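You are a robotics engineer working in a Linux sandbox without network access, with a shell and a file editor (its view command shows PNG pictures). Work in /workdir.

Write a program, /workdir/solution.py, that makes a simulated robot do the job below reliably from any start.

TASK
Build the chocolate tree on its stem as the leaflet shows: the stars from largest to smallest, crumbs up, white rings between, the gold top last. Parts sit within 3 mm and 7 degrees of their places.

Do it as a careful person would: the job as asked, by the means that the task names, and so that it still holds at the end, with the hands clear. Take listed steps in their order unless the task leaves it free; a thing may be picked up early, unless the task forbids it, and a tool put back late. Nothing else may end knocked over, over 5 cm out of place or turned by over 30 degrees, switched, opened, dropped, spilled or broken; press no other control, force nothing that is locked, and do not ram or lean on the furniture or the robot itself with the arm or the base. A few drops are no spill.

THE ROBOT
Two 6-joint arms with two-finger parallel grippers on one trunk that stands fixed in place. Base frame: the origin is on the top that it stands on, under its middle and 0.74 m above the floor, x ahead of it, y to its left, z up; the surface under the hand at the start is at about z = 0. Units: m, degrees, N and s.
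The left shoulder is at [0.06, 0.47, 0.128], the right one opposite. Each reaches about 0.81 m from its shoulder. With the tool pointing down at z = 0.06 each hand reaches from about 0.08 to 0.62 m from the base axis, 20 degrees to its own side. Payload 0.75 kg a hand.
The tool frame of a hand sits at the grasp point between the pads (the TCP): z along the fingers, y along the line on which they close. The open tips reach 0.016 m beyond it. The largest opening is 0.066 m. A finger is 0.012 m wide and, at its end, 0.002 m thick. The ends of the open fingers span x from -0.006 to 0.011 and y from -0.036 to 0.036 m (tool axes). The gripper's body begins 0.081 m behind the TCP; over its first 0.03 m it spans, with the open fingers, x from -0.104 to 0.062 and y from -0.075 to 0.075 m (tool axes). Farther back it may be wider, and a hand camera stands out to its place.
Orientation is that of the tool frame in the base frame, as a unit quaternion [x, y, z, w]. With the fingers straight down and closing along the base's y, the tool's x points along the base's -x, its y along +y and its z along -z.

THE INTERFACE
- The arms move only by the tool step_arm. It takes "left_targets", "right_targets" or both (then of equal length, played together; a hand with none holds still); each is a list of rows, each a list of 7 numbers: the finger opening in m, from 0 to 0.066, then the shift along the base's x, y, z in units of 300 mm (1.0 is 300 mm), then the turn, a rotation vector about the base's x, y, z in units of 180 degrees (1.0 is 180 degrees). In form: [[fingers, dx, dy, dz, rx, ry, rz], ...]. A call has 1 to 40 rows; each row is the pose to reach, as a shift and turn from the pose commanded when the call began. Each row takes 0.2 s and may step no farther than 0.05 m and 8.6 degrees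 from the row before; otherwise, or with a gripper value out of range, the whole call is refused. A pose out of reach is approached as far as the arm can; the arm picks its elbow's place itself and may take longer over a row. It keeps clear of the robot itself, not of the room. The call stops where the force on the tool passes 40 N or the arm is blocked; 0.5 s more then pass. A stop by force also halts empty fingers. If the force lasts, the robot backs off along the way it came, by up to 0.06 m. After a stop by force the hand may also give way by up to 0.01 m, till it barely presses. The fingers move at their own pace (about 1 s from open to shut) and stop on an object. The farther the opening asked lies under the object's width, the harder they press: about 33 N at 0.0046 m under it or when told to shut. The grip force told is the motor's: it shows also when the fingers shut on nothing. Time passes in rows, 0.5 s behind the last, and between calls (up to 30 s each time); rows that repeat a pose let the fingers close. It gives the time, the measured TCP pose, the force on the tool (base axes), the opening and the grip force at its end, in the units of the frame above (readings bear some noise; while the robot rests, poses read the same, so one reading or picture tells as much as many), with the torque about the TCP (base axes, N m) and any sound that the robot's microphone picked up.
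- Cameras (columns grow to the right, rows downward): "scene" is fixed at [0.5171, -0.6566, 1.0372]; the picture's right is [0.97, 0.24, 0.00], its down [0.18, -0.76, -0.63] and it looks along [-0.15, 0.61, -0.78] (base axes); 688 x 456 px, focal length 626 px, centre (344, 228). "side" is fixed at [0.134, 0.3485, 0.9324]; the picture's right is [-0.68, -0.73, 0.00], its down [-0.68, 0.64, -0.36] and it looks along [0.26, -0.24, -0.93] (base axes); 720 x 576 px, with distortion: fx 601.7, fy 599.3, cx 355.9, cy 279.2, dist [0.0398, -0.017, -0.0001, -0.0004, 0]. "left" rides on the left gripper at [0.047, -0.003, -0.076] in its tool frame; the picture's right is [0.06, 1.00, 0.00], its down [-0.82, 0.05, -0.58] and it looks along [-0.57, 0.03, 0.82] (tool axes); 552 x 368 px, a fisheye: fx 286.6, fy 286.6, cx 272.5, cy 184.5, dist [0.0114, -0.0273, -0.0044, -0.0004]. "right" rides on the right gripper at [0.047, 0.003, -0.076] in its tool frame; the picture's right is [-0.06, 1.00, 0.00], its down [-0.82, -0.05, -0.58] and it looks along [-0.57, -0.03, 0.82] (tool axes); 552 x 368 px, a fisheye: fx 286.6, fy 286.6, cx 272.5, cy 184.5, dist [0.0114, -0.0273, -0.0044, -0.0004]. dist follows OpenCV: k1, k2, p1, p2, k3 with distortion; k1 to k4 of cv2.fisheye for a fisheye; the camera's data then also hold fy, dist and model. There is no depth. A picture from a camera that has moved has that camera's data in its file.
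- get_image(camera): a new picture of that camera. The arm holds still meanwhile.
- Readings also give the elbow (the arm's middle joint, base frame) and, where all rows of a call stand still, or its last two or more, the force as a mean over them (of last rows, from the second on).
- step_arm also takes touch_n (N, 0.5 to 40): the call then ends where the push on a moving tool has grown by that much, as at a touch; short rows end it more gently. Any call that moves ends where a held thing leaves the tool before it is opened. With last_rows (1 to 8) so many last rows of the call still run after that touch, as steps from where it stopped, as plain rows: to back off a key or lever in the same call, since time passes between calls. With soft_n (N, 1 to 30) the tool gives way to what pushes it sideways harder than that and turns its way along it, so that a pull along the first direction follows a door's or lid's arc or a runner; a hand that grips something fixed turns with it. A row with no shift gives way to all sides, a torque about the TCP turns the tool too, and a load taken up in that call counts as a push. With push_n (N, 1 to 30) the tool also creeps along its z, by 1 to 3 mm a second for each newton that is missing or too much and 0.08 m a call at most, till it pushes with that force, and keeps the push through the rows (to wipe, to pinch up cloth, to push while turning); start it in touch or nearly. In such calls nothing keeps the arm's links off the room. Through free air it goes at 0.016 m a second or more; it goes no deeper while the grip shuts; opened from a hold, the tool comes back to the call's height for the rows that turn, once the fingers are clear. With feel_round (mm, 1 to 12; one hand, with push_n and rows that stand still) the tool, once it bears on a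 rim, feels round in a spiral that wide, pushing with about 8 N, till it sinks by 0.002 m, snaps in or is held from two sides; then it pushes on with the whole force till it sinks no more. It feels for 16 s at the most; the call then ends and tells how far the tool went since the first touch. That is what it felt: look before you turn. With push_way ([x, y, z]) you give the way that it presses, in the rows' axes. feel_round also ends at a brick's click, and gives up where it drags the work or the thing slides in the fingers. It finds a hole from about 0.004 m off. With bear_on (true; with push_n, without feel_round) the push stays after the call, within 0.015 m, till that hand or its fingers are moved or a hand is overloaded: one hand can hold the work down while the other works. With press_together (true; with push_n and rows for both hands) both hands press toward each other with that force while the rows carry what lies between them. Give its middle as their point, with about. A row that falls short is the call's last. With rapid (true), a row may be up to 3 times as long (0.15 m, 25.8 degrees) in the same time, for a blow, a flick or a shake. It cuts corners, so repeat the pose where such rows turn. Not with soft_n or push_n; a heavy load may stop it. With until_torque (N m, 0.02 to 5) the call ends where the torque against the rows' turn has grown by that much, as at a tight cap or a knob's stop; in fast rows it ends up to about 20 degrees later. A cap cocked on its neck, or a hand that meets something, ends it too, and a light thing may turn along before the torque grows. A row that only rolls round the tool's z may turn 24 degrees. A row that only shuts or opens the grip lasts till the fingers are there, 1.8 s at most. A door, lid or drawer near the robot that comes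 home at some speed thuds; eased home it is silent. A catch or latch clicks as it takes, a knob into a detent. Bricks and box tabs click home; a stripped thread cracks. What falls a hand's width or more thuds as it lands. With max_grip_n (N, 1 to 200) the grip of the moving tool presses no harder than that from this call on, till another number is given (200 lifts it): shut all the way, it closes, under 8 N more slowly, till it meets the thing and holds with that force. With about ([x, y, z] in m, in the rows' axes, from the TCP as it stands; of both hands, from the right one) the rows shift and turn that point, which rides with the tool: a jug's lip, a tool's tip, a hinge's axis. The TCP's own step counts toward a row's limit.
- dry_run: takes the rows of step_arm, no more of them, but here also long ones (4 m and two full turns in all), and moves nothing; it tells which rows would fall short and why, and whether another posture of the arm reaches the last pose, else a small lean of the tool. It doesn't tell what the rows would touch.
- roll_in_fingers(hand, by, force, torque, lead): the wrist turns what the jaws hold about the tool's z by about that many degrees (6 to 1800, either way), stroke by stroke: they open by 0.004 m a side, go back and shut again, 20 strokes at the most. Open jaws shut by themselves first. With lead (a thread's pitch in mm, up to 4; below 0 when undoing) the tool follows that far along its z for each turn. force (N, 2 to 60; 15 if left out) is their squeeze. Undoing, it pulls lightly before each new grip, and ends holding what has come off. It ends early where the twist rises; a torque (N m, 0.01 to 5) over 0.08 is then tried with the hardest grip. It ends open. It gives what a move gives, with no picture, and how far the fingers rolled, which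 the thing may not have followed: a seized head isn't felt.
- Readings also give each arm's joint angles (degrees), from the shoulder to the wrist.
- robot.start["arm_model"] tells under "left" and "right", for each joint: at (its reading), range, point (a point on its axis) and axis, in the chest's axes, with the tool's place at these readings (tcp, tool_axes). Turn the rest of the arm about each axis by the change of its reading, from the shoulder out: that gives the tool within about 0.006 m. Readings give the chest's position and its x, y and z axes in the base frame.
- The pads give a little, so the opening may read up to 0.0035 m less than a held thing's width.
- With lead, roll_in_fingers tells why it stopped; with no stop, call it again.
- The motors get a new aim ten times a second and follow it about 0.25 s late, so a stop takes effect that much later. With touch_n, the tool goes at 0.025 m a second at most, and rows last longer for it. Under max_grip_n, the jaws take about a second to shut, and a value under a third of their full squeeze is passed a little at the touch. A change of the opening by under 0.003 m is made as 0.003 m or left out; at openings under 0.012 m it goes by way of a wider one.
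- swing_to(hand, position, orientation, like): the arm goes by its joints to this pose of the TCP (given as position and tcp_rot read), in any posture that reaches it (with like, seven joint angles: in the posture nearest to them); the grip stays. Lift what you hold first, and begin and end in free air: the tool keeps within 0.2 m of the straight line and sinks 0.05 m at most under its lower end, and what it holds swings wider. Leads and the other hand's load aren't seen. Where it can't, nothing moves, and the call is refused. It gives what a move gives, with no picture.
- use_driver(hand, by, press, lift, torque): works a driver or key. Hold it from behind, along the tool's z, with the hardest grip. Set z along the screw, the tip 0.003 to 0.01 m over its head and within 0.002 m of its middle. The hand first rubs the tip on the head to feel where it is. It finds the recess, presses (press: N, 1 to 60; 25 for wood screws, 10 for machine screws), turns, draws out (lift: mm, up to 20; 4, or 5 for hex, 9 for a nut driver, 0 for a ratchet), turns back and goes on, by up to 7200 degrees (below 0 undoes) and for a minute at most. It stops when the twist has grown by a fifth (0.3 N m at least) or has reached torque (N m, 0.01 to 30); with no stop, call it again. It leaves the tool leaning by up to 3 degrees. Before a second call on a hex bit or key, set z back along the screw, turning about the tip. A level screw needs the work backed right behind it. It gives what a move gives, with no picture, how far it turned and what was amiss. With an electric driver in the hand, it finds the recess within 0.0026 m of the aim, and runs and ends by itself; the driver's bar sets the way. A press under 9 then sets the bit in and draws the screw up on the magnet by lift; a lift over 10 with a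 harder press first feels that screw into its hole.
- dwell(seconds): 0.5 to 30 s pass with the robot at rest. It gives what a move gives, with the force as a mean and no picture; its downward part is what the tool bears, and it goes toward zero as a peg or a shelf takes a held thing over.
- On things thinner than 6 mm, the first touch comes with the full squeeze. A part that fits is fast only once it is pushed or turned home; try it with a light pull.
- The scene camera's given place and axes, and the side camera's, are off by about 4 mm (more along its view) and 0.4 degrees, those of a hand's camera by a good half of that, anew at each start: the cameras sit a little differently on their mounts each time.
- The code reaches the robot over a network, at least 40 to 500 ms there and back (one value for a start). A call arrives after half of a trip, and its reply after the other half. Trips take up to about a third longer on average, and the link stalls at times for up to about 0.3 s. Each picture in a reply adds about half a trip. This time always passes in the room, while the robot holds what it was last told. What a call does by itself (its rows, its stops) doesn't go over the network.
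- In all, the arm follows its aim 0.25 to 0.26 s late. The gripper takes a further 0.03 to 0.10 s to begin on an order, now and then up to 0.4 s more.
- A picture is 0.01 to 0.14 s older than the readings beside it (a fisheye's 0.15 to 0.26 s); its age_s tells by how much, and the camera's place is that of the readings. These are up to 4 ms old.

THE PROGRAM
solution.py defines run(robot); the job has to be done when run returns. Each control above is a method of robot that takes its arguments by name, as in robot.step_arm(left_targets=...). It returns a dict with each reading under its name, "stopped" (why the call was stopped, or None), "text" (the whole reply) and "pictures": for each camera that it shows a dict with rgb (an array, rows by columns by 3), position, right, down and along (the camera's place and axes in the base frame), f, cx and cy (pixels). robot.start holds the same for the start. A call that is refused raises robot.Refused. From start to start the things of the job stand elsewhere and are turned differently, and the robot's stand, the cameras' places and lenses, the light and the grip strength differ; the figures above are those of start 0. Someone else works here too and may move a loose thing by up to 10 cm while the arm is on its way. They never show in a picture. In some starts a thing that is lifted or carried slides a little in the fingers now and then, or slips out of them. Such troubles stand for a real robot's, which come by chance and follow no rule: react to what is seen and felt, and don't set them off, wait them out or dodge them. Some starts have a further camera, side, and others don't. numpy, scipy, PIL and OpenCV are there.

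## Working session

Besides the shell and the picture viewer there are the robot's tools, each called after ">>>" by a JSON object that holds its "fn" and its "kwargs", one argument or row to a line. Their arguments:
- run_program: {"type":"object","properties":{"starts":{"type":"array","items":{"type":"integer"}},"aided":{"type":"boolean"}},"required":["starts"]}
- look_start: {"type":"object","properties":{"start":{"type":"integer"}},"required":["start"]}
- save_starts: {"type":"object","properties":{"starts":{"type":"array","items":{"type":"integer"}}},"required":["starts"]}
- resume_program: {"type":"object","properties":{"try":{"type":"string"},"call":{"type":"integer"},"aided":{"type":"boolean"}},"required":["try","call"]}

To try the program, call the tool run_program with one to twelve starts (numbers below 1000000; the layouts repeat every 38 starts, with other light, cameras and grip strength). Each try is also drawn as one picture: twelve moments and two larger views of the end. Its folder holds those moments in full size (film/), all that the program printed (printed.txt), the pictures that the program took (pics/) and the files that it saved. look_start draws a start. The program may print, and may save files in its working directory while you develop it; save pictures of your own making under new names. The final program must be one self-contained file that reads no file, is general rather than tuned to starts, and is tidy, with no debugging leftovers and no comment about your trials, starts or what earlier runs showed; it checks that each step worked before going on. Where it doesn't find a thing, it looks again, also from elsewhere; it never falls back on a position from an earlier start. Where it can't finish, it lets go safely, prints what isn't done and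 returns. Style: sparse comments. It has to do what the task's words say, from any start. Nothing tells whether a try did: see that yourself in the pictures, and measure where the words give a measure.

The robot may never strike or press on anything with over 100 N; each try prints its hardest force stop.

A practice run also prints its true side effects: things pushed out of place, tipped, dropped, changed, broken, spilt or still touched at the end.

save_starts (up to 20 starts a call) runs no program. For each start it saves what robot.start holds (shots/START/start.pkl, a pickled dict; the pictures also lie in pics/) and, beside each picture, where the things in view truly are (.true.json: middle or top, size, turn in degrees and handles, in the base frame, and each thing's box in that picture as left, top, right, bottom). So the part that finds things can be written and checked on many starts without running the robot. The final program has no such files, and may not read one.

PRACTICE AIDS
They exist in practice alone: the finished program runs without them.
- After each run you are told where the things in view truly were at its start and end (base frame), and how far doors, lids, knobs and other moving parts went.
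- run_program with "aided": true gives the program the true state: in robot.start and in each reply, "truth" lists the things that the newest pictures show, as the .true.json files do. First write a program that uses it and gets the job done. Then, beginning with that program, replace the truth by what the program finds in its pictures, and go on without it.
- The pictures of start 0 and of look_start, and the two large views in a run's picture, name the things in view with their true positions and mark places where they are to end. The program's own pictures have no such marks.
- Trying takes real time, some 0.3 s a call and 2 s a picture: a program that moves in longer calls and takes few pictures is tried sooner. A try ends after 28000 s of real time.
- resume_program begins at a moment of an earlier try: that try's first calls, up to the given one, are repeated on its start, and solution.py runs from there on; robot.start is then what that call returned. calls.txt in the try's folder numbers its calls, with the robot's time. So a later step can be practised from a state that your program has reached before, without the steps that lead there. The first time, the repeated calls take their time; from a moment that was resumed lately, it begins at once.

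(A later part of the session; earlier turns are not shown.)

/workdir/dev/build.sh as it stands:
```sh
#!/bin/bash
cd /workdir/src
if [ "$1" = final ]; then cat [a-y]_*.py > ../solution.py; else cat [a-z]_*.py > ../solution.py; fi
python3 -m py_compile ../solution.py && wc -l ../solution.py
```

View /workdir/dev/v.jpg

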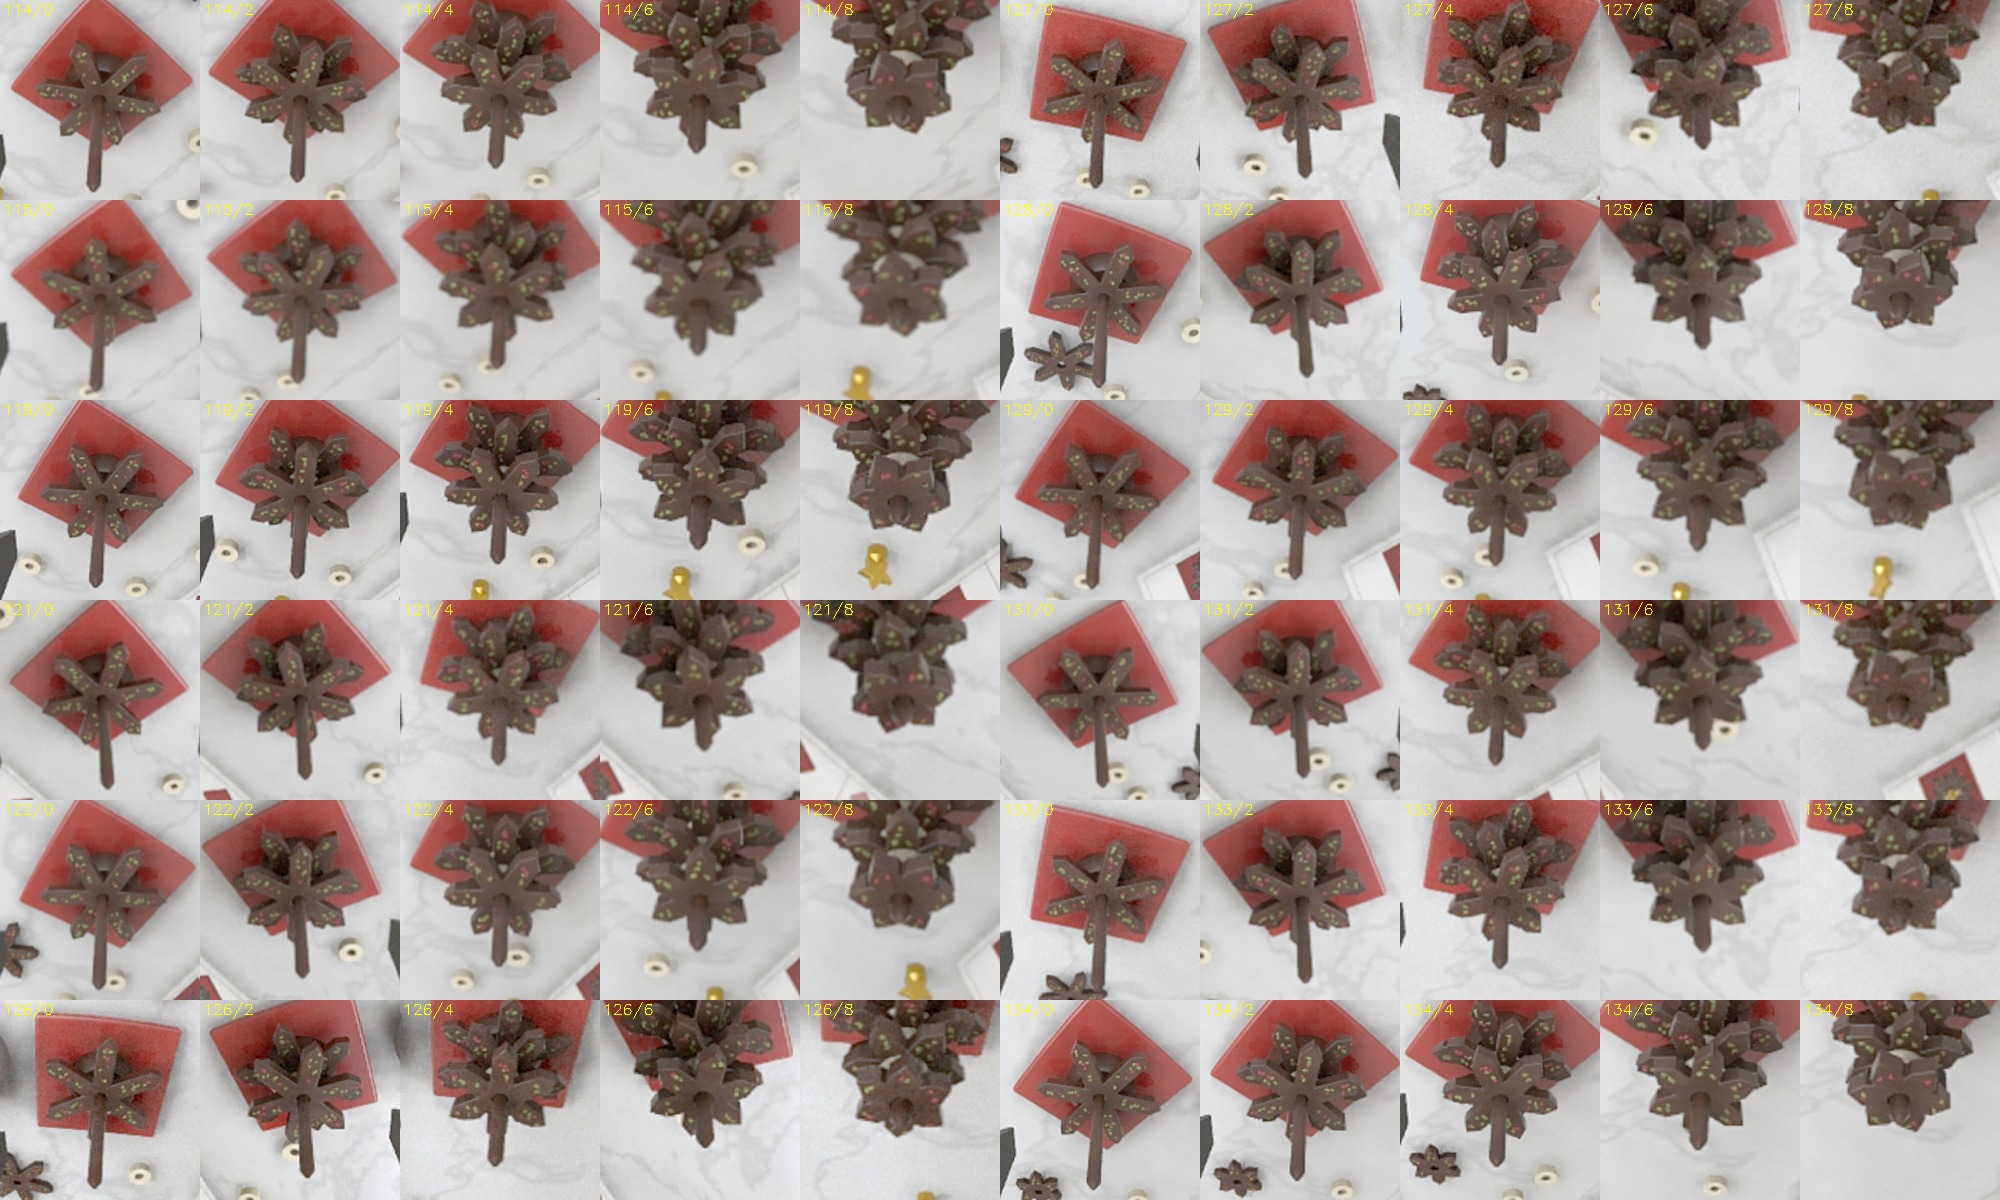

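```bash
cd /workdir; for s in 119 131; do echo == $s; grep -E "INSPECT|TROUBLE" runs/018_start$s/log.txt | sed 's/\[.*\] tree/tree/' | cut -c1-120; done; awk '$1>=160 && $1<=290' runs/018_start131/log.txt | cut -c1-170 | head -70
```

```text
== 119
  279  INSPECT True 1 tree [337.9  49.6  -2.    0.3   0.2  92.1]
  361  INSPECT True 2 tree [340.4  48.   -1.    0.2  -0.1  92.1]
  437  INSPECT True 3 tree [339.7  47.7  -1.6   0.1   0.   92. ]
  620  INSPECT True 4 tree [341.2  45.7  -1.1   0.2   0.   91.8]
  710  INSPECT True 5 tree [341.5  45.7  -1.8   0.3   0.1  91.8]
  806  INSPECT True 6 tree [343.3  42.7  -1.2   0.2   0.   91.5]
  941  INSPECT True 7 tree [343.4  42.2  -1.4   0.2   0.1  91.5]
 1037  INSPECT True 8 tree [344.1  44.1  -0.2  -0.2   0.   92. ]
 1061 TROUBLE call 451 the smallest star is no longer in its place
 1200  INSPECT True 9 tree [343.8  42.6  -1.6  -0.    0.3  91.5]
 1339  INSPECT True 10 tree [343.9  42.7  -1.4   0.1   0.2  91.6]
== 131
  260  INSPECT True 1 tree [329.3 -10.6  -0.7  -0.2   0.2  86.8]
  331  INSPECT True 2 tree [330.5  -7.7  -0.7  -0.1   0.2  87.1]
  390  INSPECT True 3 tree [330.7  -7.6  -0.7  -0.2   0.2  87.3]
  472  INSPECT True 4 tree [331.7  -3.8  -0.5  -0.2   0.2  87.2]
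  549  INSPECT True 5 tree [332.4  -5.9  -0.8   0.1  -0.   87. ]
  628  INSPECT True 6 tree [334.8  -9.2  -0.8  -0.1  -0.   87. ]
  690  INSPECT True 7 tree [334.7  -7.6  -0.6  -0.2   0.3  87.1]
  770  INSPECT True 8 tree [335.5  -9.2  -0.7   0.2   0.   86.9]
  839  INSPECT True 9 tree [335.1  -9.3  -0.9   0.1   0.3  86.7]
  903  INSPECT True 10 tree [334.5  -7.6  -0.8  -0.1   0.4  87.1]
  201    settle [ 0.6 -0.5 -0.2 -0.  -0.1 -0.3]
  201    #21 take_hold c1 n307 s0.93 [-0.5  0.   0.5  0.1  0.1 -0.1]
  203    grip 0.028 0.0281 0.0 [-0.1 -0.1 -0.8 -0.1 -0.1  0.3]
  205    sink True 2 [-0.2 -0.8  0.8] F [0.3 1.2 3.8]
  206    grip 0.0 0.0148 28.0 [-0.1 -0.1 -1.  -0.2  0.1 -0. ]
  208    #22 see_held c1 n99 s0.97 [ 0.7  0.4  0.4  0.4 -0.3  0.3]
  208  held off nominal [ 1.5  0.2 -0.2  0.2 -0.3  0.2]
  216    #23 see_tree c2 n198 s0.99 [ 0.2  0.2 -0.4  0.  -0.  -0. ]
  216    #23 see_held c1 n91 s0.93 [-0.  -0.   0.  -0.   0.  -0.1]
  216   part in tree [-11.9  -1.6 189.3  -0.8  -1.3  -0.3] F [0.6 0.4 3.4]
  227    settle [-0.3  1.2 -0.9  0.1  0.1  0.1]
  227    #24 see_tree c2 n190 s0.99 [-0.5 -0.1 -0.2 -0.   0.1  0. ]
  227    #24 see_held c1 n84 s0.43 [-0.  -0.2 -0.1 -0.2  0.   0.5]
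  227   part in tree [  1.1  -0.1 149.7  -0.1   4.   -0.1] F [-2.  -2.6  0.6]
  234    settle [ 0.6  0.4 -1.3  0.2  0.1 -0.1]
  234    #25 see_tree c2 n221 s0.96 [ 0.4  0.1  0.3 -0.  -0.  -0.1]
  234    #25 see_held c1 n84 s0.88 [-0.  -0.1 -0.  -0.  -0.  -0. ]
  234   part in tree [  0.3  -0.4 152.6   0.1  -0.2  -0.1] F [ 0.9 -0.1  3.4]
  235    sink True 1 [-0.6 -0.3  2.5] F [0.  0.6 3.8]
  235    #26 see_tree c2 n207 s0.99 [-0.2  0.1  0.   0.   0.   0.1]
  235    #26 see_held c1 n83 s0.80 [-0.  -0.   0.  -0.  -0.1 -0. ]
  235   part in tree [ -0.4   0.4 143.5   0.   -0.2   0. ] F [0.  0.6 3.8]
  240    sink True 3 [-1.   0.2  1.6] F [0.  0.6 3.7]
  240    #27 see_tree c2 n215 s0.93 [-0.3  0.4  0.2 -0.   0.  -0. ]
  240    #27 see_held c1 n55 s0.64 [ 0.   0.2  0.  -0.   0.  -0. ]
  240   part in tree [  0.    0.7 109.7   0.   -0.2   0.5] F [0.  0.6 3.7]
  245    sink True 3 [0.1 0.2 1.2] F [1.1 0.5 2.7]
  245    #28 see_tree c2 n334 s0.80 [-0.   1.5 -0.1  0.2 -0.2  0.2]
  245    #28 see_held c1 n54 s0.70 [ 0.   0.1 -0.  -0.1  0.   0. ]
  245   part in tree [-0.9 -0.5 76.9  0.2  0.1  0.1] F [1.1 0.5 2.7]
  249    sink True 3 [ 0.3 -0.3  0.4] F [1.2 0.2 3.2]
  249    #29 see_tree c2 n329 s0.78 [-0.2 -0.6  0.5  0.   0.1 -0. ]
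  249    #29 see_held c1 n55 s0.98 [ 0.1  0.  -0.  -0.  -0.   0. ]
  249   part in tree [ 0.3 -0.5 43.   0.2  0.3 -0.1] F [1.2 0.2 3.2]
  251    grip 0.03 0.0299 0.1 [-0.4  0.4 -1.2  0.2 -0.1 -0. ]
  260    #30 see_stack c2 n217 s0.98 [ 1.7 -0.6 -1.  -0.3  0.2 -0.1]
  260    #30 measure c1 n127 s0.94 [ 0.1 -0.2  0.1  0.3 -0.4  0.4]
  260  STACK True [0.4]
  260  INSPECT True 1 [ 0.   0.  30.   0.   0.   0.4] tree [329.3 -10.6  -0.7  -0.2   0.2  86.8]
  260 PLAN call 105 white ring right 0.028 tilt 8 cost 2.2 [ 341.5 -180.2] False 
  279    settle [-0.7  0.5  0.5 -0.   0.3 -0.4]
  279    #32 take_hold c3 n92 s0.99 [-0.2  0.2  0.6 -0.  -0.  -0. ]
  281    grip 0.042 0.0418 0.0 [-0.5 -0.4 -0.7 -0.1  0.1 -0. ]
  284    sink True 2 [-1.3 -0.1  0.8] F [0.3 0.5 4.7]
  285    grip 0.0 0.0265 28.1 [ 0.3 -0.4 -0.5 -0.   0.1 -0.1]
  287    #33 see_held c3 n72 s1.00 [-0.6  0.4  0.2  0.4 -0.4  0.1]
  287  held off nominal [ 1.  -0.  -0.6 -0.1 -1.   0.4]
```

View /workdir/runs/018_start119/film.png

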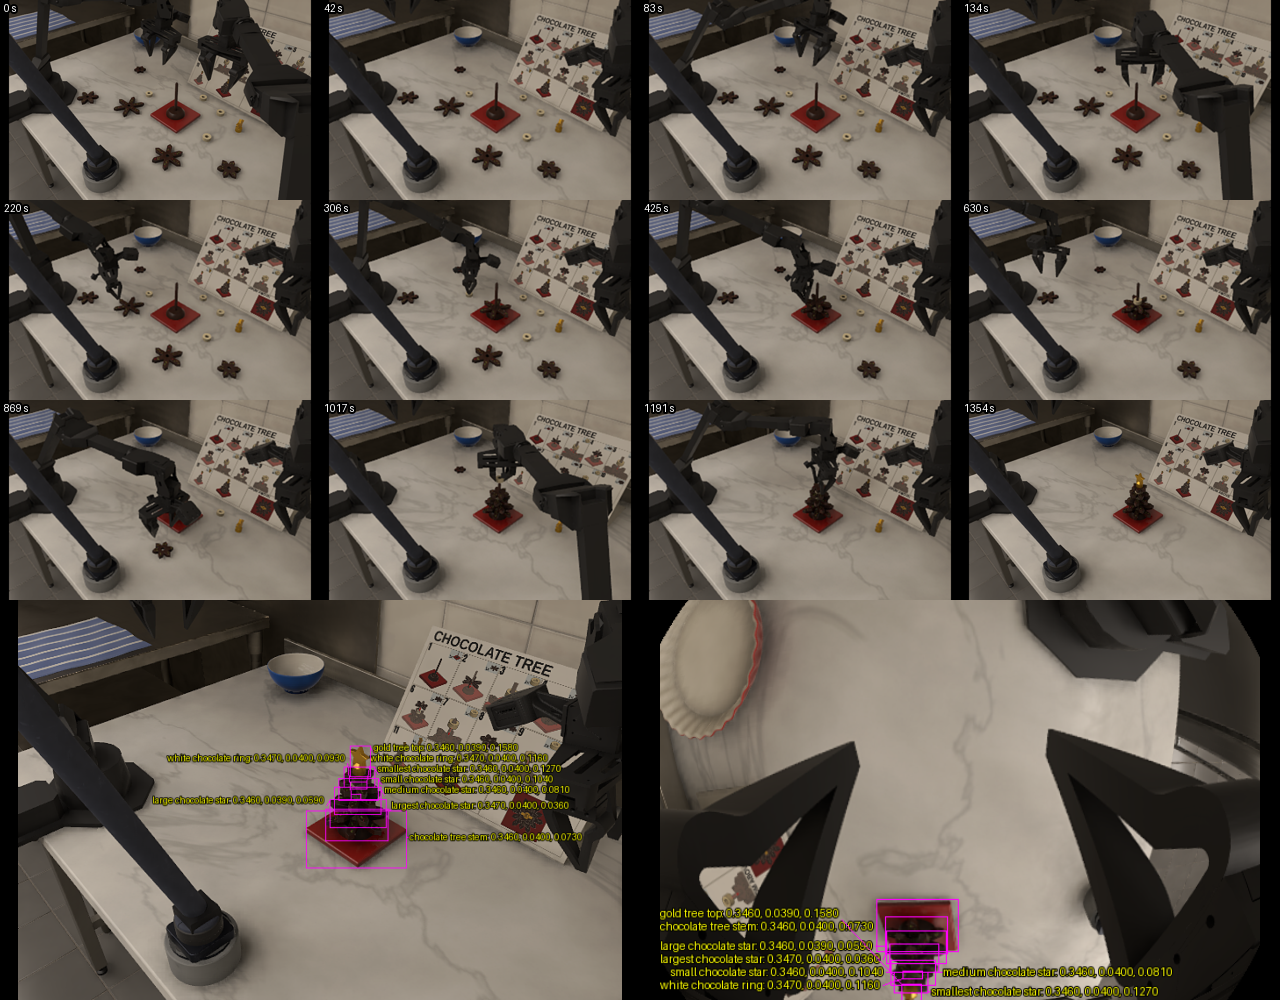

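View /workdir/start0/pics/000_side.png

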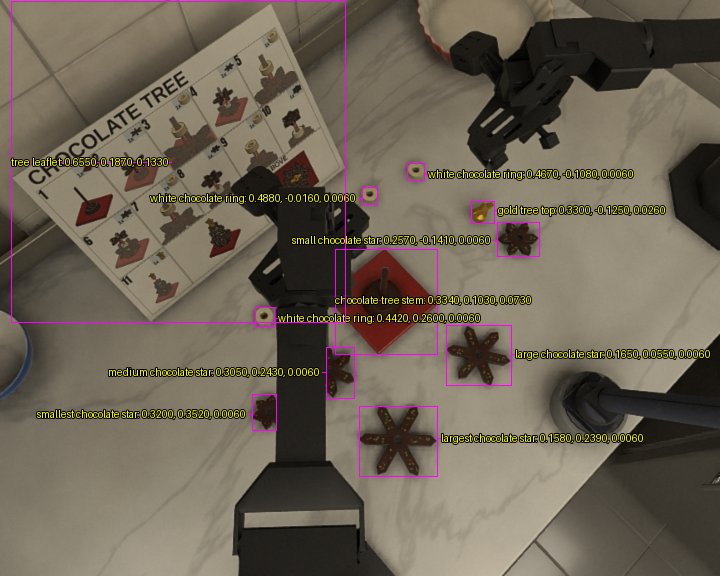

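```bash
cd /workdir; dev/build.sh final; python3 -m pyflakes solution.py 2>&1 | head; python3 - <<'EOF'
import ast,re,collections
src=open('/workdir/solution.py').read(); t=ast.parse(src)
names=collections.Counter(re.findall(r'[A-Za-z_]\w*',src))
defs=[n.name for n in ast.walk(t) if isinstance(n,(ast.FunctionDef,ast.ClassDef))]+[x.id for n in t.body if isinstance(n,ast.Assign) for tg in n.targets for x in ast.walk(tg) if isinstance(x,ast.Name)]
print('unused',[d for d in defs if names[d]<2])
print('long',[i for i,l in enumerate(src.split('\n')) if len(l)>120])
print(re.findall(r'open\(|truth|pickle|print\(.*',src))
EOF
grep -n "#" solution.py | cut -c1-150 | wc -l; md5sum solution.py; cp solution.py dev/final_019.py
```

```text
1443 ../solution.py
python3.13: No module named pyflakes
unused ['run']
long []
["print(f'While withdrawing, {trouble}.')", "print('Not on the stem:', ', '.join(left) + (f' ({trouble}).' if trouble else '.'))", "print(f'Not straight: the {part.kind.name} is turned by {error / DEG:.0f} degrees.')"]
35
6a223639d89e24ea7154d93d676453cf  solution.py
```

>>> {"fn": "run_program", "kwargs": {
  "starts": [154,155,156,158,161,162,163,168,170,173,174,175]
}}

```text
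start 154: the program ran to its end; ended at 872 s after 448 calls; force stops 0; side effects: none; picture: runs/019_start154/film.png
truly, at the start (base frame, m): chocolate tree stem middle [0.16, -0.004, 0.073], turned -79.0 degrees; largest chocolate star middle [0.131, 0.156, 0.006], turned -85.0 degrees; white chocolate ring middle [0.244, 0.151, 0.006], turned -95.0 degrees; large chocolate star middle [0.184, -0.165, 0.006], turned -70.0 degrees; white chocolate ring middle [0.311, -0.047, 0.006], turned -109.0 degrees; medium chocolate star middle [0.165, 0.301, 0.006], turned -43.0 degrees; white chocolate ring middle [0.302, 0.084, 0.006], turned 11.0 degrees; small chocolate star middle [0.191, -0.288, 0.006], turned -62.0 degrees; white chocolate ring middle [0.278, -0.243, 0.006], turned -67.0 degrees; smallest chocolate star middle [0.306, 0.275, 0.006], turned -79.0 degrees; gold tree top middle [0.301, -0.305, 0.026], turned -63.0 degrees; tree leaflet middle [0.463, -0.024, 0.133], turned -85.0 degrees; pie dish middle [0.51, -0.53, 0.023], turned -90.0 degrees
truly, at the end (base frame, m): chocolate tree stem middle [0.16, -0.007, 0.073], turned -79.0 degrees; largest chocolate star middle [0.16, -0.007, 0.036], turned -79.0 degrees; white chocolate ring middle [0.16, -0.007, 0.047], turned -98.0 degrees; large chocolate star middle [0.16, -0.007, 0.059], turned -49.0 degrees; white chocolate ring middle [0.16, -0.006, 0.07], turned -128.0 degrees; medium chocolate star middle [0.16, -0.006, 0.081], turned -139.0 degrees; white chocolate ring middle [0.16, -0.006, 0.116], turned 71.0 degrees; small chocolate star middle [0.16, -0.006, 0.104], turned -51.0 degrees; white chocolate ring middle [0.159, -0.006, 0.093], turned -85.0 degrees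; smallest chocolate star middle [0.16, -0.006, 0.127], turned -140.0 degrees; gold tree top middle [0.159, -0.007, 0.158], turned -80.0 degrees; cereal bowl middle [0.56, 0.51, 0.034], turned -90.0 degrees; pie dish middle [0.51, -0.53, 0.023], turned -90.0 degrees; tree leaflet middle [0.463, -0.024, 0.133], turned -85.0 degrees

start 155: the program ran to its end; ended at 838 s after 440 calls; force stops 0; side effects: none; picture: runs/019_start155/film.png
truly, at the start (base frame, m): chocolate tree stem middle [0.219, -0.019, 0.073], turned -99.0 degrees; largest chocolate star middle [0.239, 0.133, 0.006], turned -94.0 degrees; white chocolate ring middle [0.344, 0.134, 0.006], turned 146.0 degrees; large chocolate star middle [0.236, -0.179, 0.006], turned -91.0 degrees; white chocolate ring middle [0.351, -0.067, 0.006], turned -64.0 degrees; medium chocolate star middle [0.161, 0.297, 0.006], turned -80.0 degrees; white chocolate ring middle [0.325, 0.205, 0.006], turned -107.0 degrees; small chocolate star middle [0.103, -0.314, 0.006], turned -65.0 degrees; white chocolate ring middle [0.378, -0.187, 0.006], turned -111.0 degrees; smallest chocolate star middle [0.279, 0.337, 0.006], turned -92.0 degrees; gold tree top middle [0.303, -0.31, 0.026], turned -110.0 degrees; tree leaflet middle [0.494, 0.07, 0.133], turned -87.0 degrees
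truly, at the end (base frame, m): chocolate tree stem middle [0.219, -0.022, 0.073], turned -99.0 degrees; largest chocolate star middle [0.219, -0.022, 0.036], turned -160.0 degrees; white chocolate ring middle [0.22, -0.021, 0.116], turned 105.0 degrees; large chocolate star middle [0.219, -0.022, 0.059], turned -69.0 degrees; white chocolate ring middle [0.219, -0.021, 0.047], turned -104.0 degrees; medium chocolate star middle [0.219, -0.022, 0.081], turned -39.0 degrees; white chocolate ring middle [0.22, -0.022, 0.093], turned -85.0 degrees; small chocolate star middle [0.22, -0.021, 0.104], turned -10.0 degrees; white chocolate ring middle [0.219, -0.022, 0.07], turned -129.0 degrees; smallest chocolate star middle [0.219, -0.022, 0.127], turned -99.0 degrees; gold tree top middle [0.219, -0.022, 0.158], turned -99.0 degrees

start 156: the program ran to its end; ended at 1017 s after 488 calls; force stops 0; side effects: none; picture: runs/019_start156/film.png
truly, at the start (base frame, m): chocolate tree stem middle [0.261, -0.062, 0.073], turned -98.0 degrees; largest chocolate star middle [0.17, 0.103, 0.006], turned -89.0 degrees; white chocolate ring middle [0.399, -0.045, 0.006], turned -99.0 degrees; large chocolate star middle [0.231, -0.224, 0.006], turned -53.0 degrees; white chocolate ring middle [0.389, -0.195, 0.006], turned -97.0 degrees; medium chocolate star middle [0.3, 0.155, 0.006], turned -84.0 degrees; white chocolate ring middle [0.384, 0.166, 0.006], turned -55.0 degrees; small chocolate star middle [0.235, -0.369, 0.006], turned -63.0 degrees; white chocolate ring middle [0.379, -0.268, 0.006], turned -64.0 degrees; smallest chocolate star middle [0.414, 0.258, 0.006], turned -160.0 degrees; gold tree top middle [0.338, -0.354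, 0.026], turned 166.0 degrees; tree leaflet middle [0.584, -0.167, 0.133], turned -77.0 degrees
truly, at the end (base frame, m): chocolate tree stem middle [0.261, -0.062, 0.073], turned -98.0 degrees; largest chocolate star middle [0.261, -0.062, 0.036], turned -97.0 degrees; white chocolate ring middle [0.261, -0.062, 0.093], turned -139.0 degrees; large chocolate star middle [0.261, -0.062, 0.059], turned -67.0 degrees; white chocolate ring middle [0.261, -0.062, 0.07], turned -74.0 degrees; medium chocolate star middle [0.261, -0.062, 0.081], turned -161.0 degrees; white chocolate ring middle [0.261, -0.062, 0.116], turned -94.0 degrees; small chocolate star middle [0.261, -0.062, 0.104], turned -8.0 degrees; white chocolate ring middle [0.261, -0.062, 0.047], turned -43.0 degrees; smallest chocolate star middle [0.261, -0.061, 0.127], turned 142.0 degrees; gold tree top middle [0.261, -0.062, 0.158], turned -98.0 degrees; tree leaflet middle [0.584, -0.167, 0.133], turned -77.0 degrees

start 158: the program ran to its end; ended at 1041 s after 533 calls; force stops 0; side effects: none; picture: runs/019_start158/film.png
truly, at the start (base frame, m): chocolate tree stem middle [0.237, 0.098, 0.073], turned -83.0 degrees; largest chocolate star middle [0.209, 0.262, 0.006], turned -91.0 degrees; white chocolate ring middle [0.405, 0.203, 0.006], turned 15.0 degrees; large chocolate star middle [0.197, -0.065, 0.006], turned -70.0 degrees; white chocolate ring middle [0.296, -0.023, 0.006], turned -114.0 degrees; medium chocolate star middle [0.213, 0.405, 0.006], turned -74.0 degrees; white chocolate ring middle [0.39, 0.262, 0.006], turned -121.0 degrees; small chocolate star middle [0.172, -0.209, 0.006], turned 161.0 degrees; white chocolate ring middle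 [0.305, -0.078, 0.006], turned -95.0 degrees; smallest chocolate star middle [0.325, 0.417, 0.006], turned -126.0 degrees; gold tree top middle [0.445, -0.12, 0.026], turned 104.0 degrees; tree leaflet middle [0.611, 0.099, 0.133], turned -91.0 degrees
truly, at the end (base frame, m): chocolate tree stem middle [0.234, 0.104, 0.073], turned -83.0 degrees; largest chocolate star middle [0.234, 0.104, 0.036], turned -142.0 degrees; white chocolate ring middle [0.234, 0.104, 0.047], turned -12.0 degrees; large chocolate star middle [0.233, 0.104, 0.059], turned -52.0 degrees; white chocolate ring middle [0.234, 0.104, 0.093], turned -98.0 degrees; medium chocolate star middle [0.233, 0.104, 0.081], turned -22.0 degrees; white chocolate ring middle [0.233, 0.104, 0.07], turned -142.0 degrees; small chocolate star middle [0.234, 0.104, 0.104], turned -171.0 degrees; white chocolate ring middle [0.234, 0.104, 0.116], turned -16.0 degrees; smallest chocolate star middle [0.234, 0.104, 0.127], turned 157.0 degrees; gold tree top middle [0.234, 0.104, 0.158], turned 96.0 degrees; pie dish middle [0.56, -0.43, 0.023], turned -90.0 degrees

start 161: the program ran to its end; ended at 1188 s after 576 calls; force stops 0; side effects: none; picture: runs/019_start161/film.png
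truly, at the start (base frame, m): chocolate tree stem middle [0.267, -0.008, 0.073], turned -91.0 degrees; largest chocolate star middle [0.189, 0.136, 0.006], turned -92.0 degrees; white chocolate ring middle [0.374, 0.025, 0.006], turned -57.0 degrees; large chocolate star middle [0.203, -0.154, 0.006], turned -100.0 degrees; white chocolate ring middle [0.333, -0.118, 0.006], turned -100.0 degrees; medium chocolate star middle [0.214, 0.264, 0.006], turned -76.0 degrees; white chocolate ring middle [0.308, 0.12, 0.006], turned -98.0 degrees; small chocolate star middle [0.098, -0.301, 0.006], turned -23.0 degrees; white chocolate ring middle [0.368, -0.197, 0.006], turned -110.0 degrees; smallest chocolate star middle [0.334, 0.316, 0.006], turned -30.0 degrees; gold tree top middle [0.372, -0.259, 0.026], turned 161.0 degrees; tree leaflet middle [0.532, 0.1, 0.133], turned -89.0 degrees
truly, at the end (base frame, m): chocolate tree stem middle [0.269, -0.007, 0.073], turned -91.0 degrees; largest chocolate star middle [0.269, -0.007, 0.036], turned -91.0 degrees; white chocolate ring middle [0.269, -0.007, 0.116], turned -2.0 degrees; large chocolate star middle [0.269, -0.007, 0.059], turned -123.0 degrees; white chocolate ring middle [0.269, -0.007, 0.07], turned -135.0 degrees; medium chocolate star middle [0.269, -0.007, 0.081], turned -92.0 degrees; white chocolate ring middle [0.269, -0.007, 0.093], turned -112.0 degrees; small chocolate star middle [0.269, -0.007, 0.104], turned -62.0 degrees; white chocolate ring middle [0.269, -0.007, 0.047], turned -97.0 degrees; smallest chocolate star middle [0.269, -0.007, 0.127], turned -92.0 degrees; gold tree top middle [0.269, -0.007, 0.158], turned -90.0 degrees

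start 162: the program ran to its end; ended at 1017 s after 511 calls; force stops 0; side effects: none; picture: runs/019_start162/film.png
truly, at the start (base frame, m): chocolate tree stem middle [0.277, 0.132, 0.073], turned -86.0 degrees; largest chocolate star middle [0.231, 0.28, 0.006], turned 97.0 degrees; white chocolate ring middle [0.333, 0.232, 0.006], turned -90.0 degrees; large chocolate star middle [0.208, -0.038, 0.006], turned -46.0 degrees; white chocolate ring middle [0.407, 0.14, 0.006], turned 24.0 degrees; medium chocolate star middle [0.254, 0.41, 0.006], turned -82.0 degrees; white chocolate ring middle [0.386, 0.209, 0.006], turned 43.0 degrees; small chocolate star middle [0.209, -0.18, 0.006], turned 111.0 degrees; white chocolate ring middle [0.354, -0.073, 0.006], turned -87.0 degrees; smallest chocolate star middle [0.377, 0.399, 0.006], turned -69.0 degrees; gold tree top middle [0.324, -0.014, 0.026], turned -103.0 degrees; tree leaflet middle [0.579, 0.149, 0.133], turned -84.0 degrees
truly, at the end (base frame, m): chocolate tree stem middle [0.277, 0.132, 0.073], turned -86.0 degrees; largest chocolate star middle [0.277, 0.132, 0.036], turned 33.0 degrees; white chocolate ring middle [0.277, 0.131, 0.093], turned -77.0 degrees; large chocolate star middle [0.277, 0.132, 0.059], turned -56.0 degrees; white chocolate ring middle [0.277, 0.132, 0.047], turned 15.0 degrees; medium chocolate star middle [0.277, 0.132, 0.081], turned -146.0 degrees; white chocolate ring middle [0.277, 0.132, 0.07], turned 34.0 degrees; small chocolate star middle [0.277, 0.132, 0.104], turned 124.0 degrees; white chocolate ring middle [0.277, 0.131, 0.116], turned 46.0 degrees; smallest chocolate star middle [0.277, 0.132, 0.127], turned -26.0 degrees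; gold tree top middle [0.277, 0.132, 0.158], turned -87.0 degrees

start 163: the program ran to its end; ended at 956 s after 452 calls; force stops 0; side effects: none; picture: runs/019_start163/film.png
truly, at the start (base frame, m): chocolate tree stem middle [0.2, -0.007, 0.073], turned -95.0 degrees; largest chocolate star middle [0.115, 0.16, 0.006], turned -168.0 degrees; white chocolate ring middle [0.332, 0.109, 0.006], turned -41.0 degrees; large chocolate star middle [0.159, -0.148, 0.006], turned -86.0 degrees; white chocolate ring middle [0.341, -0.05, 0.006], turned -56.0 degrees; medium chocolate star middle [0.165, 0.314, 0.006], turned -59.0 degrees; white chocolate ring middle [0.254, 0.204, 0.006], turned -89.0 degrees; small chocolate star middle [0.104, -0.277, 0.006], turned -125.0 degrees; white chocolate ring middle [0.311, -0.124, 0.006], turned -152.0 degrees; smallest chocolate star middle [0.318, 0.272, 0.006], turned -48.0 degrees; gold tree top middle [0.237, -0.252, 0.026], turned 43.0 degrees; tree leaflet middle [0.504, 0.049, 0.133], turned -81.0 degrees
truly, at the end (base frame, m): chocolate tree stem middle [0.2, -0.008, 0.073], turned -95.0 degrees; largest chocolate star middle [0.2, -0.008, 0.036], turned -154.0 degrees; white chocolate ring middle [0.2, -0.008, 0.116], turned -55.0 degrees; large chocolate star middle [0.2, -0.008, 0.059], turned -124.0 degrees; white chocolate ring middle [0.2, -0.008, 0.047], turned -69.0 degrees; medium chocolate star middle [0.2, -0.008, 0.081], turned -35.0 degrees; white chocolate ring middle [0.2, -0.008, 0.093], turned -104.0 degrees; small chocolate star middle [0.201, -0.008, 0.104], turned -65.0 degrees; white chocolate ring middle [0.2, -0.008, 0.07], turned -166.0 degrees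; smallest chocolate star middle [0.201, -0.008, 0.127], turned -95.0 degrees; gold tree top middle [0.2, -0.007, 0.158], turned 85.0 degrees; cereal bowl middle [0.56, 0.51, 0.034], turned -90.0 degrees; pie dish middle [0.51, -0.53, 0.023], turned -90.0 degrees

start 168: the program ran to its end; ended at 1297 s after 541 calls; force stops 0; side effects: none; picture: runs/019_start168/film.png
truly, at the start (base frame, m): chocolate tree stem middle [0.285, 0.04, 0.073], turned -92.0 degrees; largest chocolate star middle [0.222, 0.187, 0.006], turned -86.0 degrees; white chocolate ring middle [0.42, 0.075, 0.006], turned -119.0 degrees; large chocolate star middle [0.204, -0.118, 0.006], turned -100.0 degrees; white chocolate ring middle [0.316, -0.082, 0.006], turned 122.0 degrees; medium chocolate star middle [0.202, 0.322, 0.006], turned -32.0 degrees; white chocolate ring middle [0.377, 0.2, 0.006], turned 100.0 degrees; small chocolate star middle [0.177, -0.281, 0.006], turned -68.0 degrees; white chocolate ring middle [0.319, -0.196, 0.006], turned -121.0 degrees; smallest chocolate star middle [0.349, 0.311, 0.006], turned 130.0 degrees; gold tree top middle [0.277, -0.253, 0.026], turned 111.0 degrees; tree leaflet middle [0.581, 0.002, 0.133], turned -96.0 degrees
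truly, at the end (base frame, m): chocolate tree stem middle [0.286, 0.042, 0.073], turned -91.0 degrees; largest chocolate star middle [0.286, 0.042, 0.036], turned -92.0 degrees; white chocolate ring middle [0.286, 0.042, 0.07], turned -130.0 degrees; large chocolate star middle [0.286, 0.042, 0.059], turned -121.0 degrees; white chocolate ring middle [0.286, 0.042, 0.093], turned 131.0 degrees; medium chocolate star middle [0.286, 0.042, 0.081], turned -152.0 degrees; white chocolate ring middle [0.286, 0.042, 0.047], turned 103.0 degrees; small chocolate star middle [0.286, 0.041, 0.104], turned -122.0 degrees; white chocolate ring middle [0.286, 0.041, 0.116], turned -103.0 degrees; smallest chocolate star middle [0.287, 0.042, 0.127], turned 89.0 degrees; gold tree top middle [0.286, 0.041, 0.158], turned 89.0 degrees; pie dish middle [0.56, -0.48, 0.023], turned -90.0 degrees

start 170: the program ran to its end; ended at 1015 s after 512 calls; force stops 0; side effects: none; picture: runs/019_start170/film.png
truly, at the start (base frame, m): chocolate tree stem middle [0.32, 0.099, 0.073], turned -87.0 degrees; largest chocolate star middle [0.16, 0.181, 0.006], turned -77.0 degrees; white chocolate ring middle [0.324, 0.23, 0.006], turned 140.0 degrees; large chocolate star middle [0.164, -0.008, 0.006], turned -126.0 degrees; white chocolate ring middle [0.424, 0.013, 0.006], turned -116.0 degrees; medium chocolate star middle [0.197, 0.323, 0.006], turned 69.0 degrees; white chocolate ring middle [0.477, 0.194, 0.006], turned -79.0 degrees; small chocolate star middle [0.234, -0.139, 0.006], turned -45.0 degrees; white chocolate ring middle [0.336, -0.1, 0.006], turned -93.0 degrees; smallest chocolate star middle [0.466, 0.335, 0.006], turned -87.0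 degrees; gold tree top middle [0.301, -0.234, 0.026], turned -106.0 degrees; tree leaflet middle [0.631, 0.083, 0.133], turned -87.0 degrees
truly, at the end (base frame, m): chocolate tree stem middle [0.323, 0.096, 0.073], turned -87.0 degrees; largest chocolate star middle [0.323, 0.096, 0.036], turned -27.0 degrees; white chocolate ring middle [0.323, 0.096, 0.047], turned 147.0 degrees; large chocolate star middle [0.323, 0.097, 0.059], turned -57.0 degrees; white chocolate ring middle [0.323, 0.096, 0.116], turned -103.0 degrees; medium chocolate star middle [0.323, 0.097, 0.081], turned 93.0 degrees; white chocolate ring middle [0.323, 0.097, 0.07], turned -27.0 degrees; small chocolate star middle [0.323, 0.097, 0.104], turned -56.0 degrees; white chocolate ring middle [0.323, 0.096, 0.093], turned -59.0 degrees; smallest chocolate star middle [0.323, 0.096, 0.127], turned -27.0 degrees; gold tree top middle [0.323, 0.097, 0.158], turned -87.0 degrees

start 173: the program ran to its end; ended at 2008 s after 788 calls; force stops 0; side effects: none; picture: runs/019_start173/film.png
truly, at the start (base frame, m): chocolate tree stem middle [0.33, 0.09, 0.073], turned -88.0 degrees; largest chocolate star middle [0.267, 0.259, 0.006], turned -88.0 degrees; white chocolate ring middle [0.381, 0.211, 0.006], turned -171.0 degrees; large chocolate star middle [0.195, -0.058, 0.006], turned -75.0 degrees; white chocolate ring middle [0.3, -0.141, 0.006], turned 166.0 degrees; medium chocolate star middle [0.214, 0.425, 0.006], turned -66.0 degrees; white chocolate ring middle [0.448, 0.29, 0.006], turned -72.0 degrees; small chocolate star middle [0.31, -0.216, 0.006], turned -83.0 degrees; white chocolate ring middle [0.366, -0.102, 0.006], turned -110.0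 degrees; smallest chocolate star middle [0.418, 0.398, 0.006], turned -66.0 degrees; gold tree top middle [0.491, -0.205, 0.026], turned -17.0 degrees; tree leaflet middle [0.607, 0.087, 0.133], turned -82.0 degrees
truly, at the end (base frame, m): chocolate tree stem middle [0.315, 0.102, 0.073], turned -86.0 degrees; largest chocolate star middle [0.315, 0.102, 0.036], turned -88.0 degrees; white chocolate ring middle [0.316, 0.102, 0.047], turned 176.0 degrees; large chocolate star middle [0.316, 0.102, 0.059], turned -60.0 degrees; white chocolate ring middle [0.315, 0.102, 0.093], turned -161.0 degrees; medium chocolate star middle [0.315, 0.102, 0.081], turned -28.0 degrees; white chocolate ring middle [0.315, 0.102, 0.07], turned 38.0 degrees; small chocolate star middle [0.315, 0.102, 0.104], turned -57.0 degrees; white chocolate ring middle [0.315, 0.102, 0.116], turned -57.0 degrees; smallest chocolate star middle [0.315, 0.102, 0.127], turned -86.0 degrees; gold tree top middle [0.315, 0.102, 0.158], turned 94.0 degrees

start 174: the program ran to its end; ended at 936 s after 442 calls; force stops 0; side effects: none; picture: runs/019_start174/film.png
truly, at the start (base frame, m): chocolate tree stem middle [0.225, 0.035, 0.073], turned -90.0 degrees; largest chocolate star middle [0.143, 0.186, 0.006], turned -80.0 degrees; white chocolate ring middle [0.277, 0.183, 0.006], turned -90.0 degrees; large chocolate star middle [0.174, -0.118, 0.006], turned -60.0 degrees; white chocolate ring middle [0.292, -0.066, 0.006], turned 154.0 degrees; medium chocolate star middle [0.156, 0.331, 0.006], turned -78.0 degrees; white chocolate ring middle [0.308, 0.254, 0.006], turned -86.0 degrees; small chocolate star middle [0.194, -0.279, 0.006], turned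 -71.0 degrees; white chocolate ring middle [0.303, -0.13, 0.006], turned -89.0 degrees; smallest chocolate star middle [0.368, 0.319, 0.006], turned 114.0 degrees; gold tree top middle [0.305, -0.245, 0.026], turned -86.0 degrees; tree leaflet middle [0.527, -0.036, 0.133], turned -99.0 degrees
truly, at the end (base frame, m): chocolate tree stem middle [0.225, 0.035, 0.073], turned -90.0 degrees; largest chocolate star middle [0.225, 0.035, 0.036], turned -90.0 degrees; white chocolate ring middle [0.225, 0.035, 0.07], turned -110.0 degrees; large chocolate star middle [0.225, 0.035, 0.059], turned -59.0 degrees; white chocolate ring middle [0.225, 0.035, 0.093], turned 145.0 degrees; medium chocolate star middle [0.225, 0.035, 0.081], turned 150.0 degrees; white chocolate ring middle [0.225, 0.035, 0.047], turned -78.0 degrees; small chocolate star middle [0.226, 0.035, 0.104], turned -59.0 degrees; white chocolate ring middle [0.226, 0.035, 0.116], turned -77.0 degrees; smallest chocolate star middle [0.225, 0.035, 0.127], turned 31.0 degrees; gold tree top middle [0.225, 0.035, 0.158], turned -91.0 degrees; pie dish middle [0.51, -0.48, 0.023], turned -90.0 degrees; cereal bowl middle [0.56, 0.56, 0.034], turned -90.0 degrees

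start 175: the program ran to its end; ended at 1151 s after 490 calls; force stops 0; side effects: none; picture: runs/019_start175/film.png
truly, at the start (base frame, m): chocolate tree stem middle [0.275, 0.045, 0.073], turned -95.0 degrees; largest chocolate star middle [0.214, 0.198, 0.006], turned -88.0 degrees; white chocolate ring middle [0.307, 0.173, 0.006], turned -84.0 degrees; large chocolate star middle [0.12, -0.001, 0.006], turned -108.0 degrees; white chocolate ring middle [0.343, -0.067, 0.006], turned -54.0 degrees; medium chocolate star middle [0.2, 0.345, 0.006], turned -67.0 degrees; white chocolate ring middle [0.351, 0.283, 0.006], turned -75.0 degrees; small chocolate star middle [0.116, -0.139, 0.006], turned -15.0 degrees; white chocolate ring middle [0.201, -0.182, 0.006], turned -61.0 degrees; smallest chocolate star middle [0.457, 0.308, 0.006], turned 77.0 degrees; gold tree top middle [0.273, -0.24, 0.026], turned 127.0 degrees; tree leaflet middle [0.52, -0.041, 0.133], turned -87.0 degrees
truly, at the end (base frame, m): chocolate tree stem middle [0.275, 0.046, 0.073], turned -95.0 degrees; largest chocolate star middle [0.275, 0.046, 0.036], turned -35.0 degrees; white chocolate ring middle [0.275, 0.046, 0.07], turned -99.0 degrees; large chocolate star middle [0.275, 0.046, 0.059], turned -65.0 degrees; white chocolate ring middle [0.275, 0.046, 0.093], turned -70.0 degrees; medium chocolate star middle [0.275, 0.046, 0.081], turned 25.0 degrees; white chocolate ring middle [0.275, 0.046, 0.047], turned -95.0 degrees; small chocolate star middle [0.275, 0.046, 0.104], turned -65.0 degrees; white chocolate ring middle [0.275, 0.046, 0.116], turned -116.0 degrees; smallest chocolate star middle [0.275, 0.046, 0.127], turned 24.0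 degrees; gold tree top middle [0.275, 0.046, 0.158], turned 85.0 degrees; pie dish middle [0.56, -0.48, 0.023], turned -90.0 degrees
```

View /workdir/runs/019_start173/film.png

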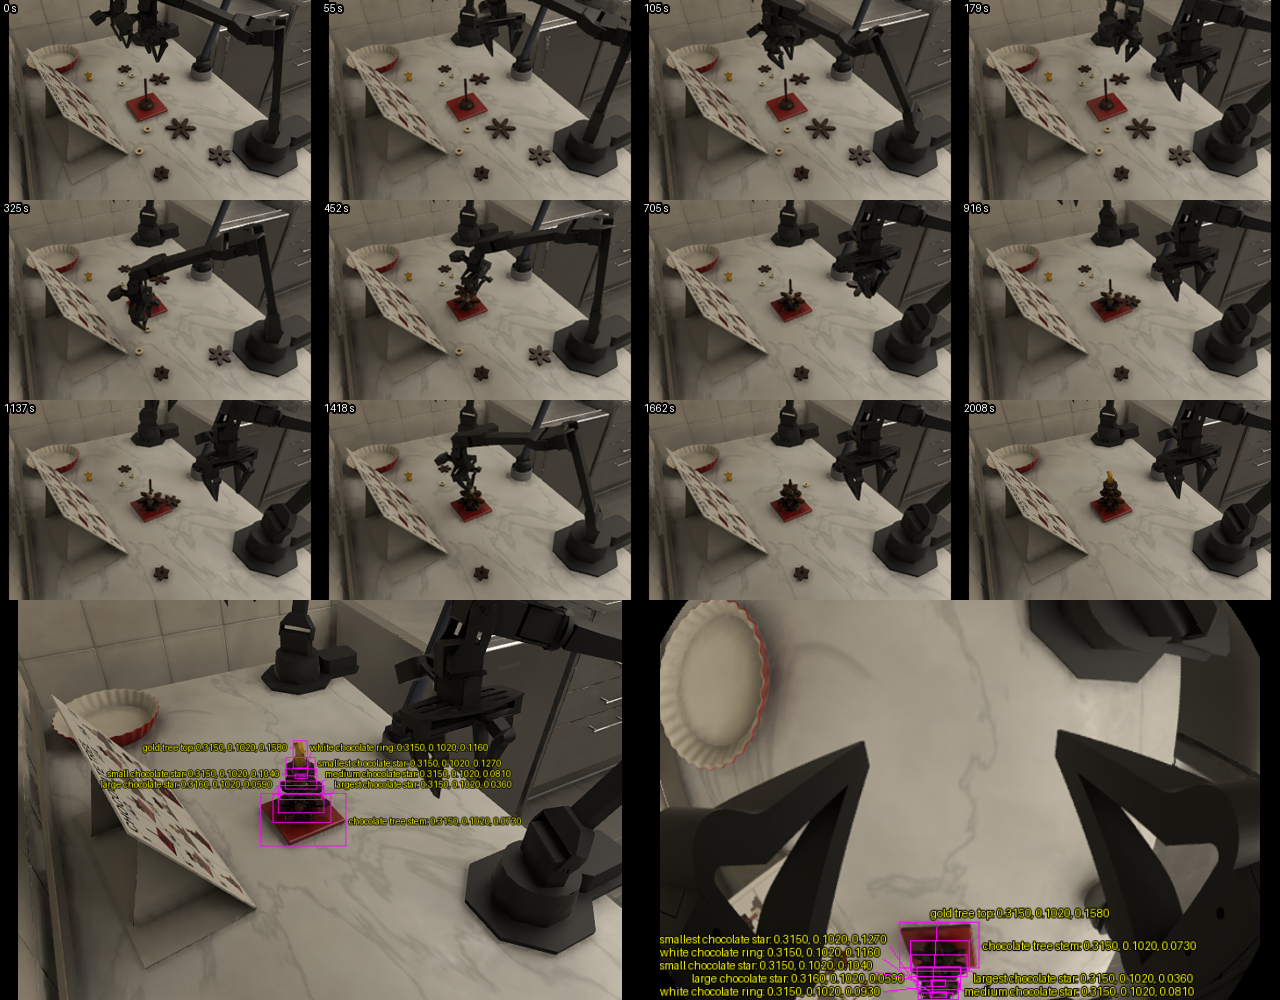

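```bash
cd /workdir; cat runs/019_start*/printed.txt; grep -v -E "s (step_arm|get_image)$" runs/019_start*/calls.txt | head -30; ls runs/019_start173/pics | grep png | wc -l; ls runs/019_start173/pics | head -8; cat runs/019_start173/pics/$(ls runs/019_start173/pics | grep json | sed -n 30p)
```

```text
200
000_left.json
000_left.png
000_right.json
000_right.png
000_scene.json
000_scene.png
000_side.json
000_side.png
{"position": [0.2331, 0.1343, 0.2273], "right": [0.3379, 0.9395, -0.057], "down": [0.6772, -0.2006, 0.708], "along": [0.6537, -0.2778, -0.704], "f": 286.6, "cx": 272.5, "cy": 184.5, "fy": 286.6, "dist": [0.0114, -0.0273, -0.0044, -0.0004], "model": "fisheye", "age_s": 0.178}
```

```bash
cd /workdir/dev; cat > pics.py <<'EOF'
import sys,glob,cv2,numpy as np
run,t0,t1=sys.argv[1],float(sys.argv[2]),float(sys.argv[3]); W=int(sys.argv[4]) if len(sys.argv)>4 else 276
d=f'/workdir/runs/{run}'
calls=[l.split() for l in open(d+'/calls.txt') if l.split() and l.split()[0].isdigit()]
imgs=[(int(c[0]),float(c[1])) for c in calls if c[3]=='get_image']
files=sorted((f for f in glob.glob(d+'/pics/*.png') if not f.split('/')[-1].startswith('000_')),key=lambda f:int(f.split('/')[-1].split('_')[0]))
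print(len(imgs),len(files))
out=[]
for (c,t),f in zip(imgs,files):
    if t0<=t<=t1:
        im=cv2.resize(cv2.imread(f),(W,W*2//3),interpolation=cv2.INTER_AREA); im=np.uint8(255*(im/255.)**.75)
        cv2.putText(im,f'{c} {t:.0f}s {f.split("_")[-1][0]}',(2,14),0,.5,(0,255,255),1,cv2.LINE_AA); out.append(im)
n=1932//W
while len(out)%n: out.append(out[0]*0)
cv2.imwrite('v.jpg',np.vstack([np.hstack(out[i:i+n]) for i in range(0,len(out),n)]),[1,88])
EOF
python3 pics.py 019_start173 560 1260
```

```text
196 196
```

View /workdir/dev/v.jpg

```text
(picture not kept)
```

```bash
cd /workdir/dev; cat > crop.py <<'EOF'
import sys,glob,cv2,numpy as np
run=sys.argv[1]; want=[int(a) for a in sys.argv[2:]]
d=f'/workdir/runs/{run}'
calls=[l.split() for l in open(d+'/calls.txt') if l.split() and l.split()[0].isdigit()]
imgs=[(int(c[0]),float(c[1])) for c in calls if c[3]=='get_image']
files=sorted((f for f in glob.glob(d+'/pics/*.png') if not f.split('/')[-1].startswith('000_')),key=lambda f:int(f.split('/')[-1].split('_')[0]))
out=[]
for (c,t),f in zip(imgs,files):
    if c in want:
        im=cv2.resize(cv2.imread(f)[60:368,192:352],None,fx=2.2,fy=2.2,interpolation=cv2.INTER_CUBIC); im=np.uint8(255*(im/255.)**.55)
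        cv2.putText(im,f'{c} {t:.0f}s',(2,14),0,.5,(0,255,255),1,cv2.LINE_AA); out.append(im)
n=5
while len(out)%n: out.append(out[0]*0)
cv2.imwrite('v.jpg',np.vstack([np.hstack(out[i:i+n]) for i in range(0,len(out),n)]),[1,88])
EOF
python3 crop.py 019_start173 247 251 255 257 263 266 297 303 307 311
```

```text
(no output)
```

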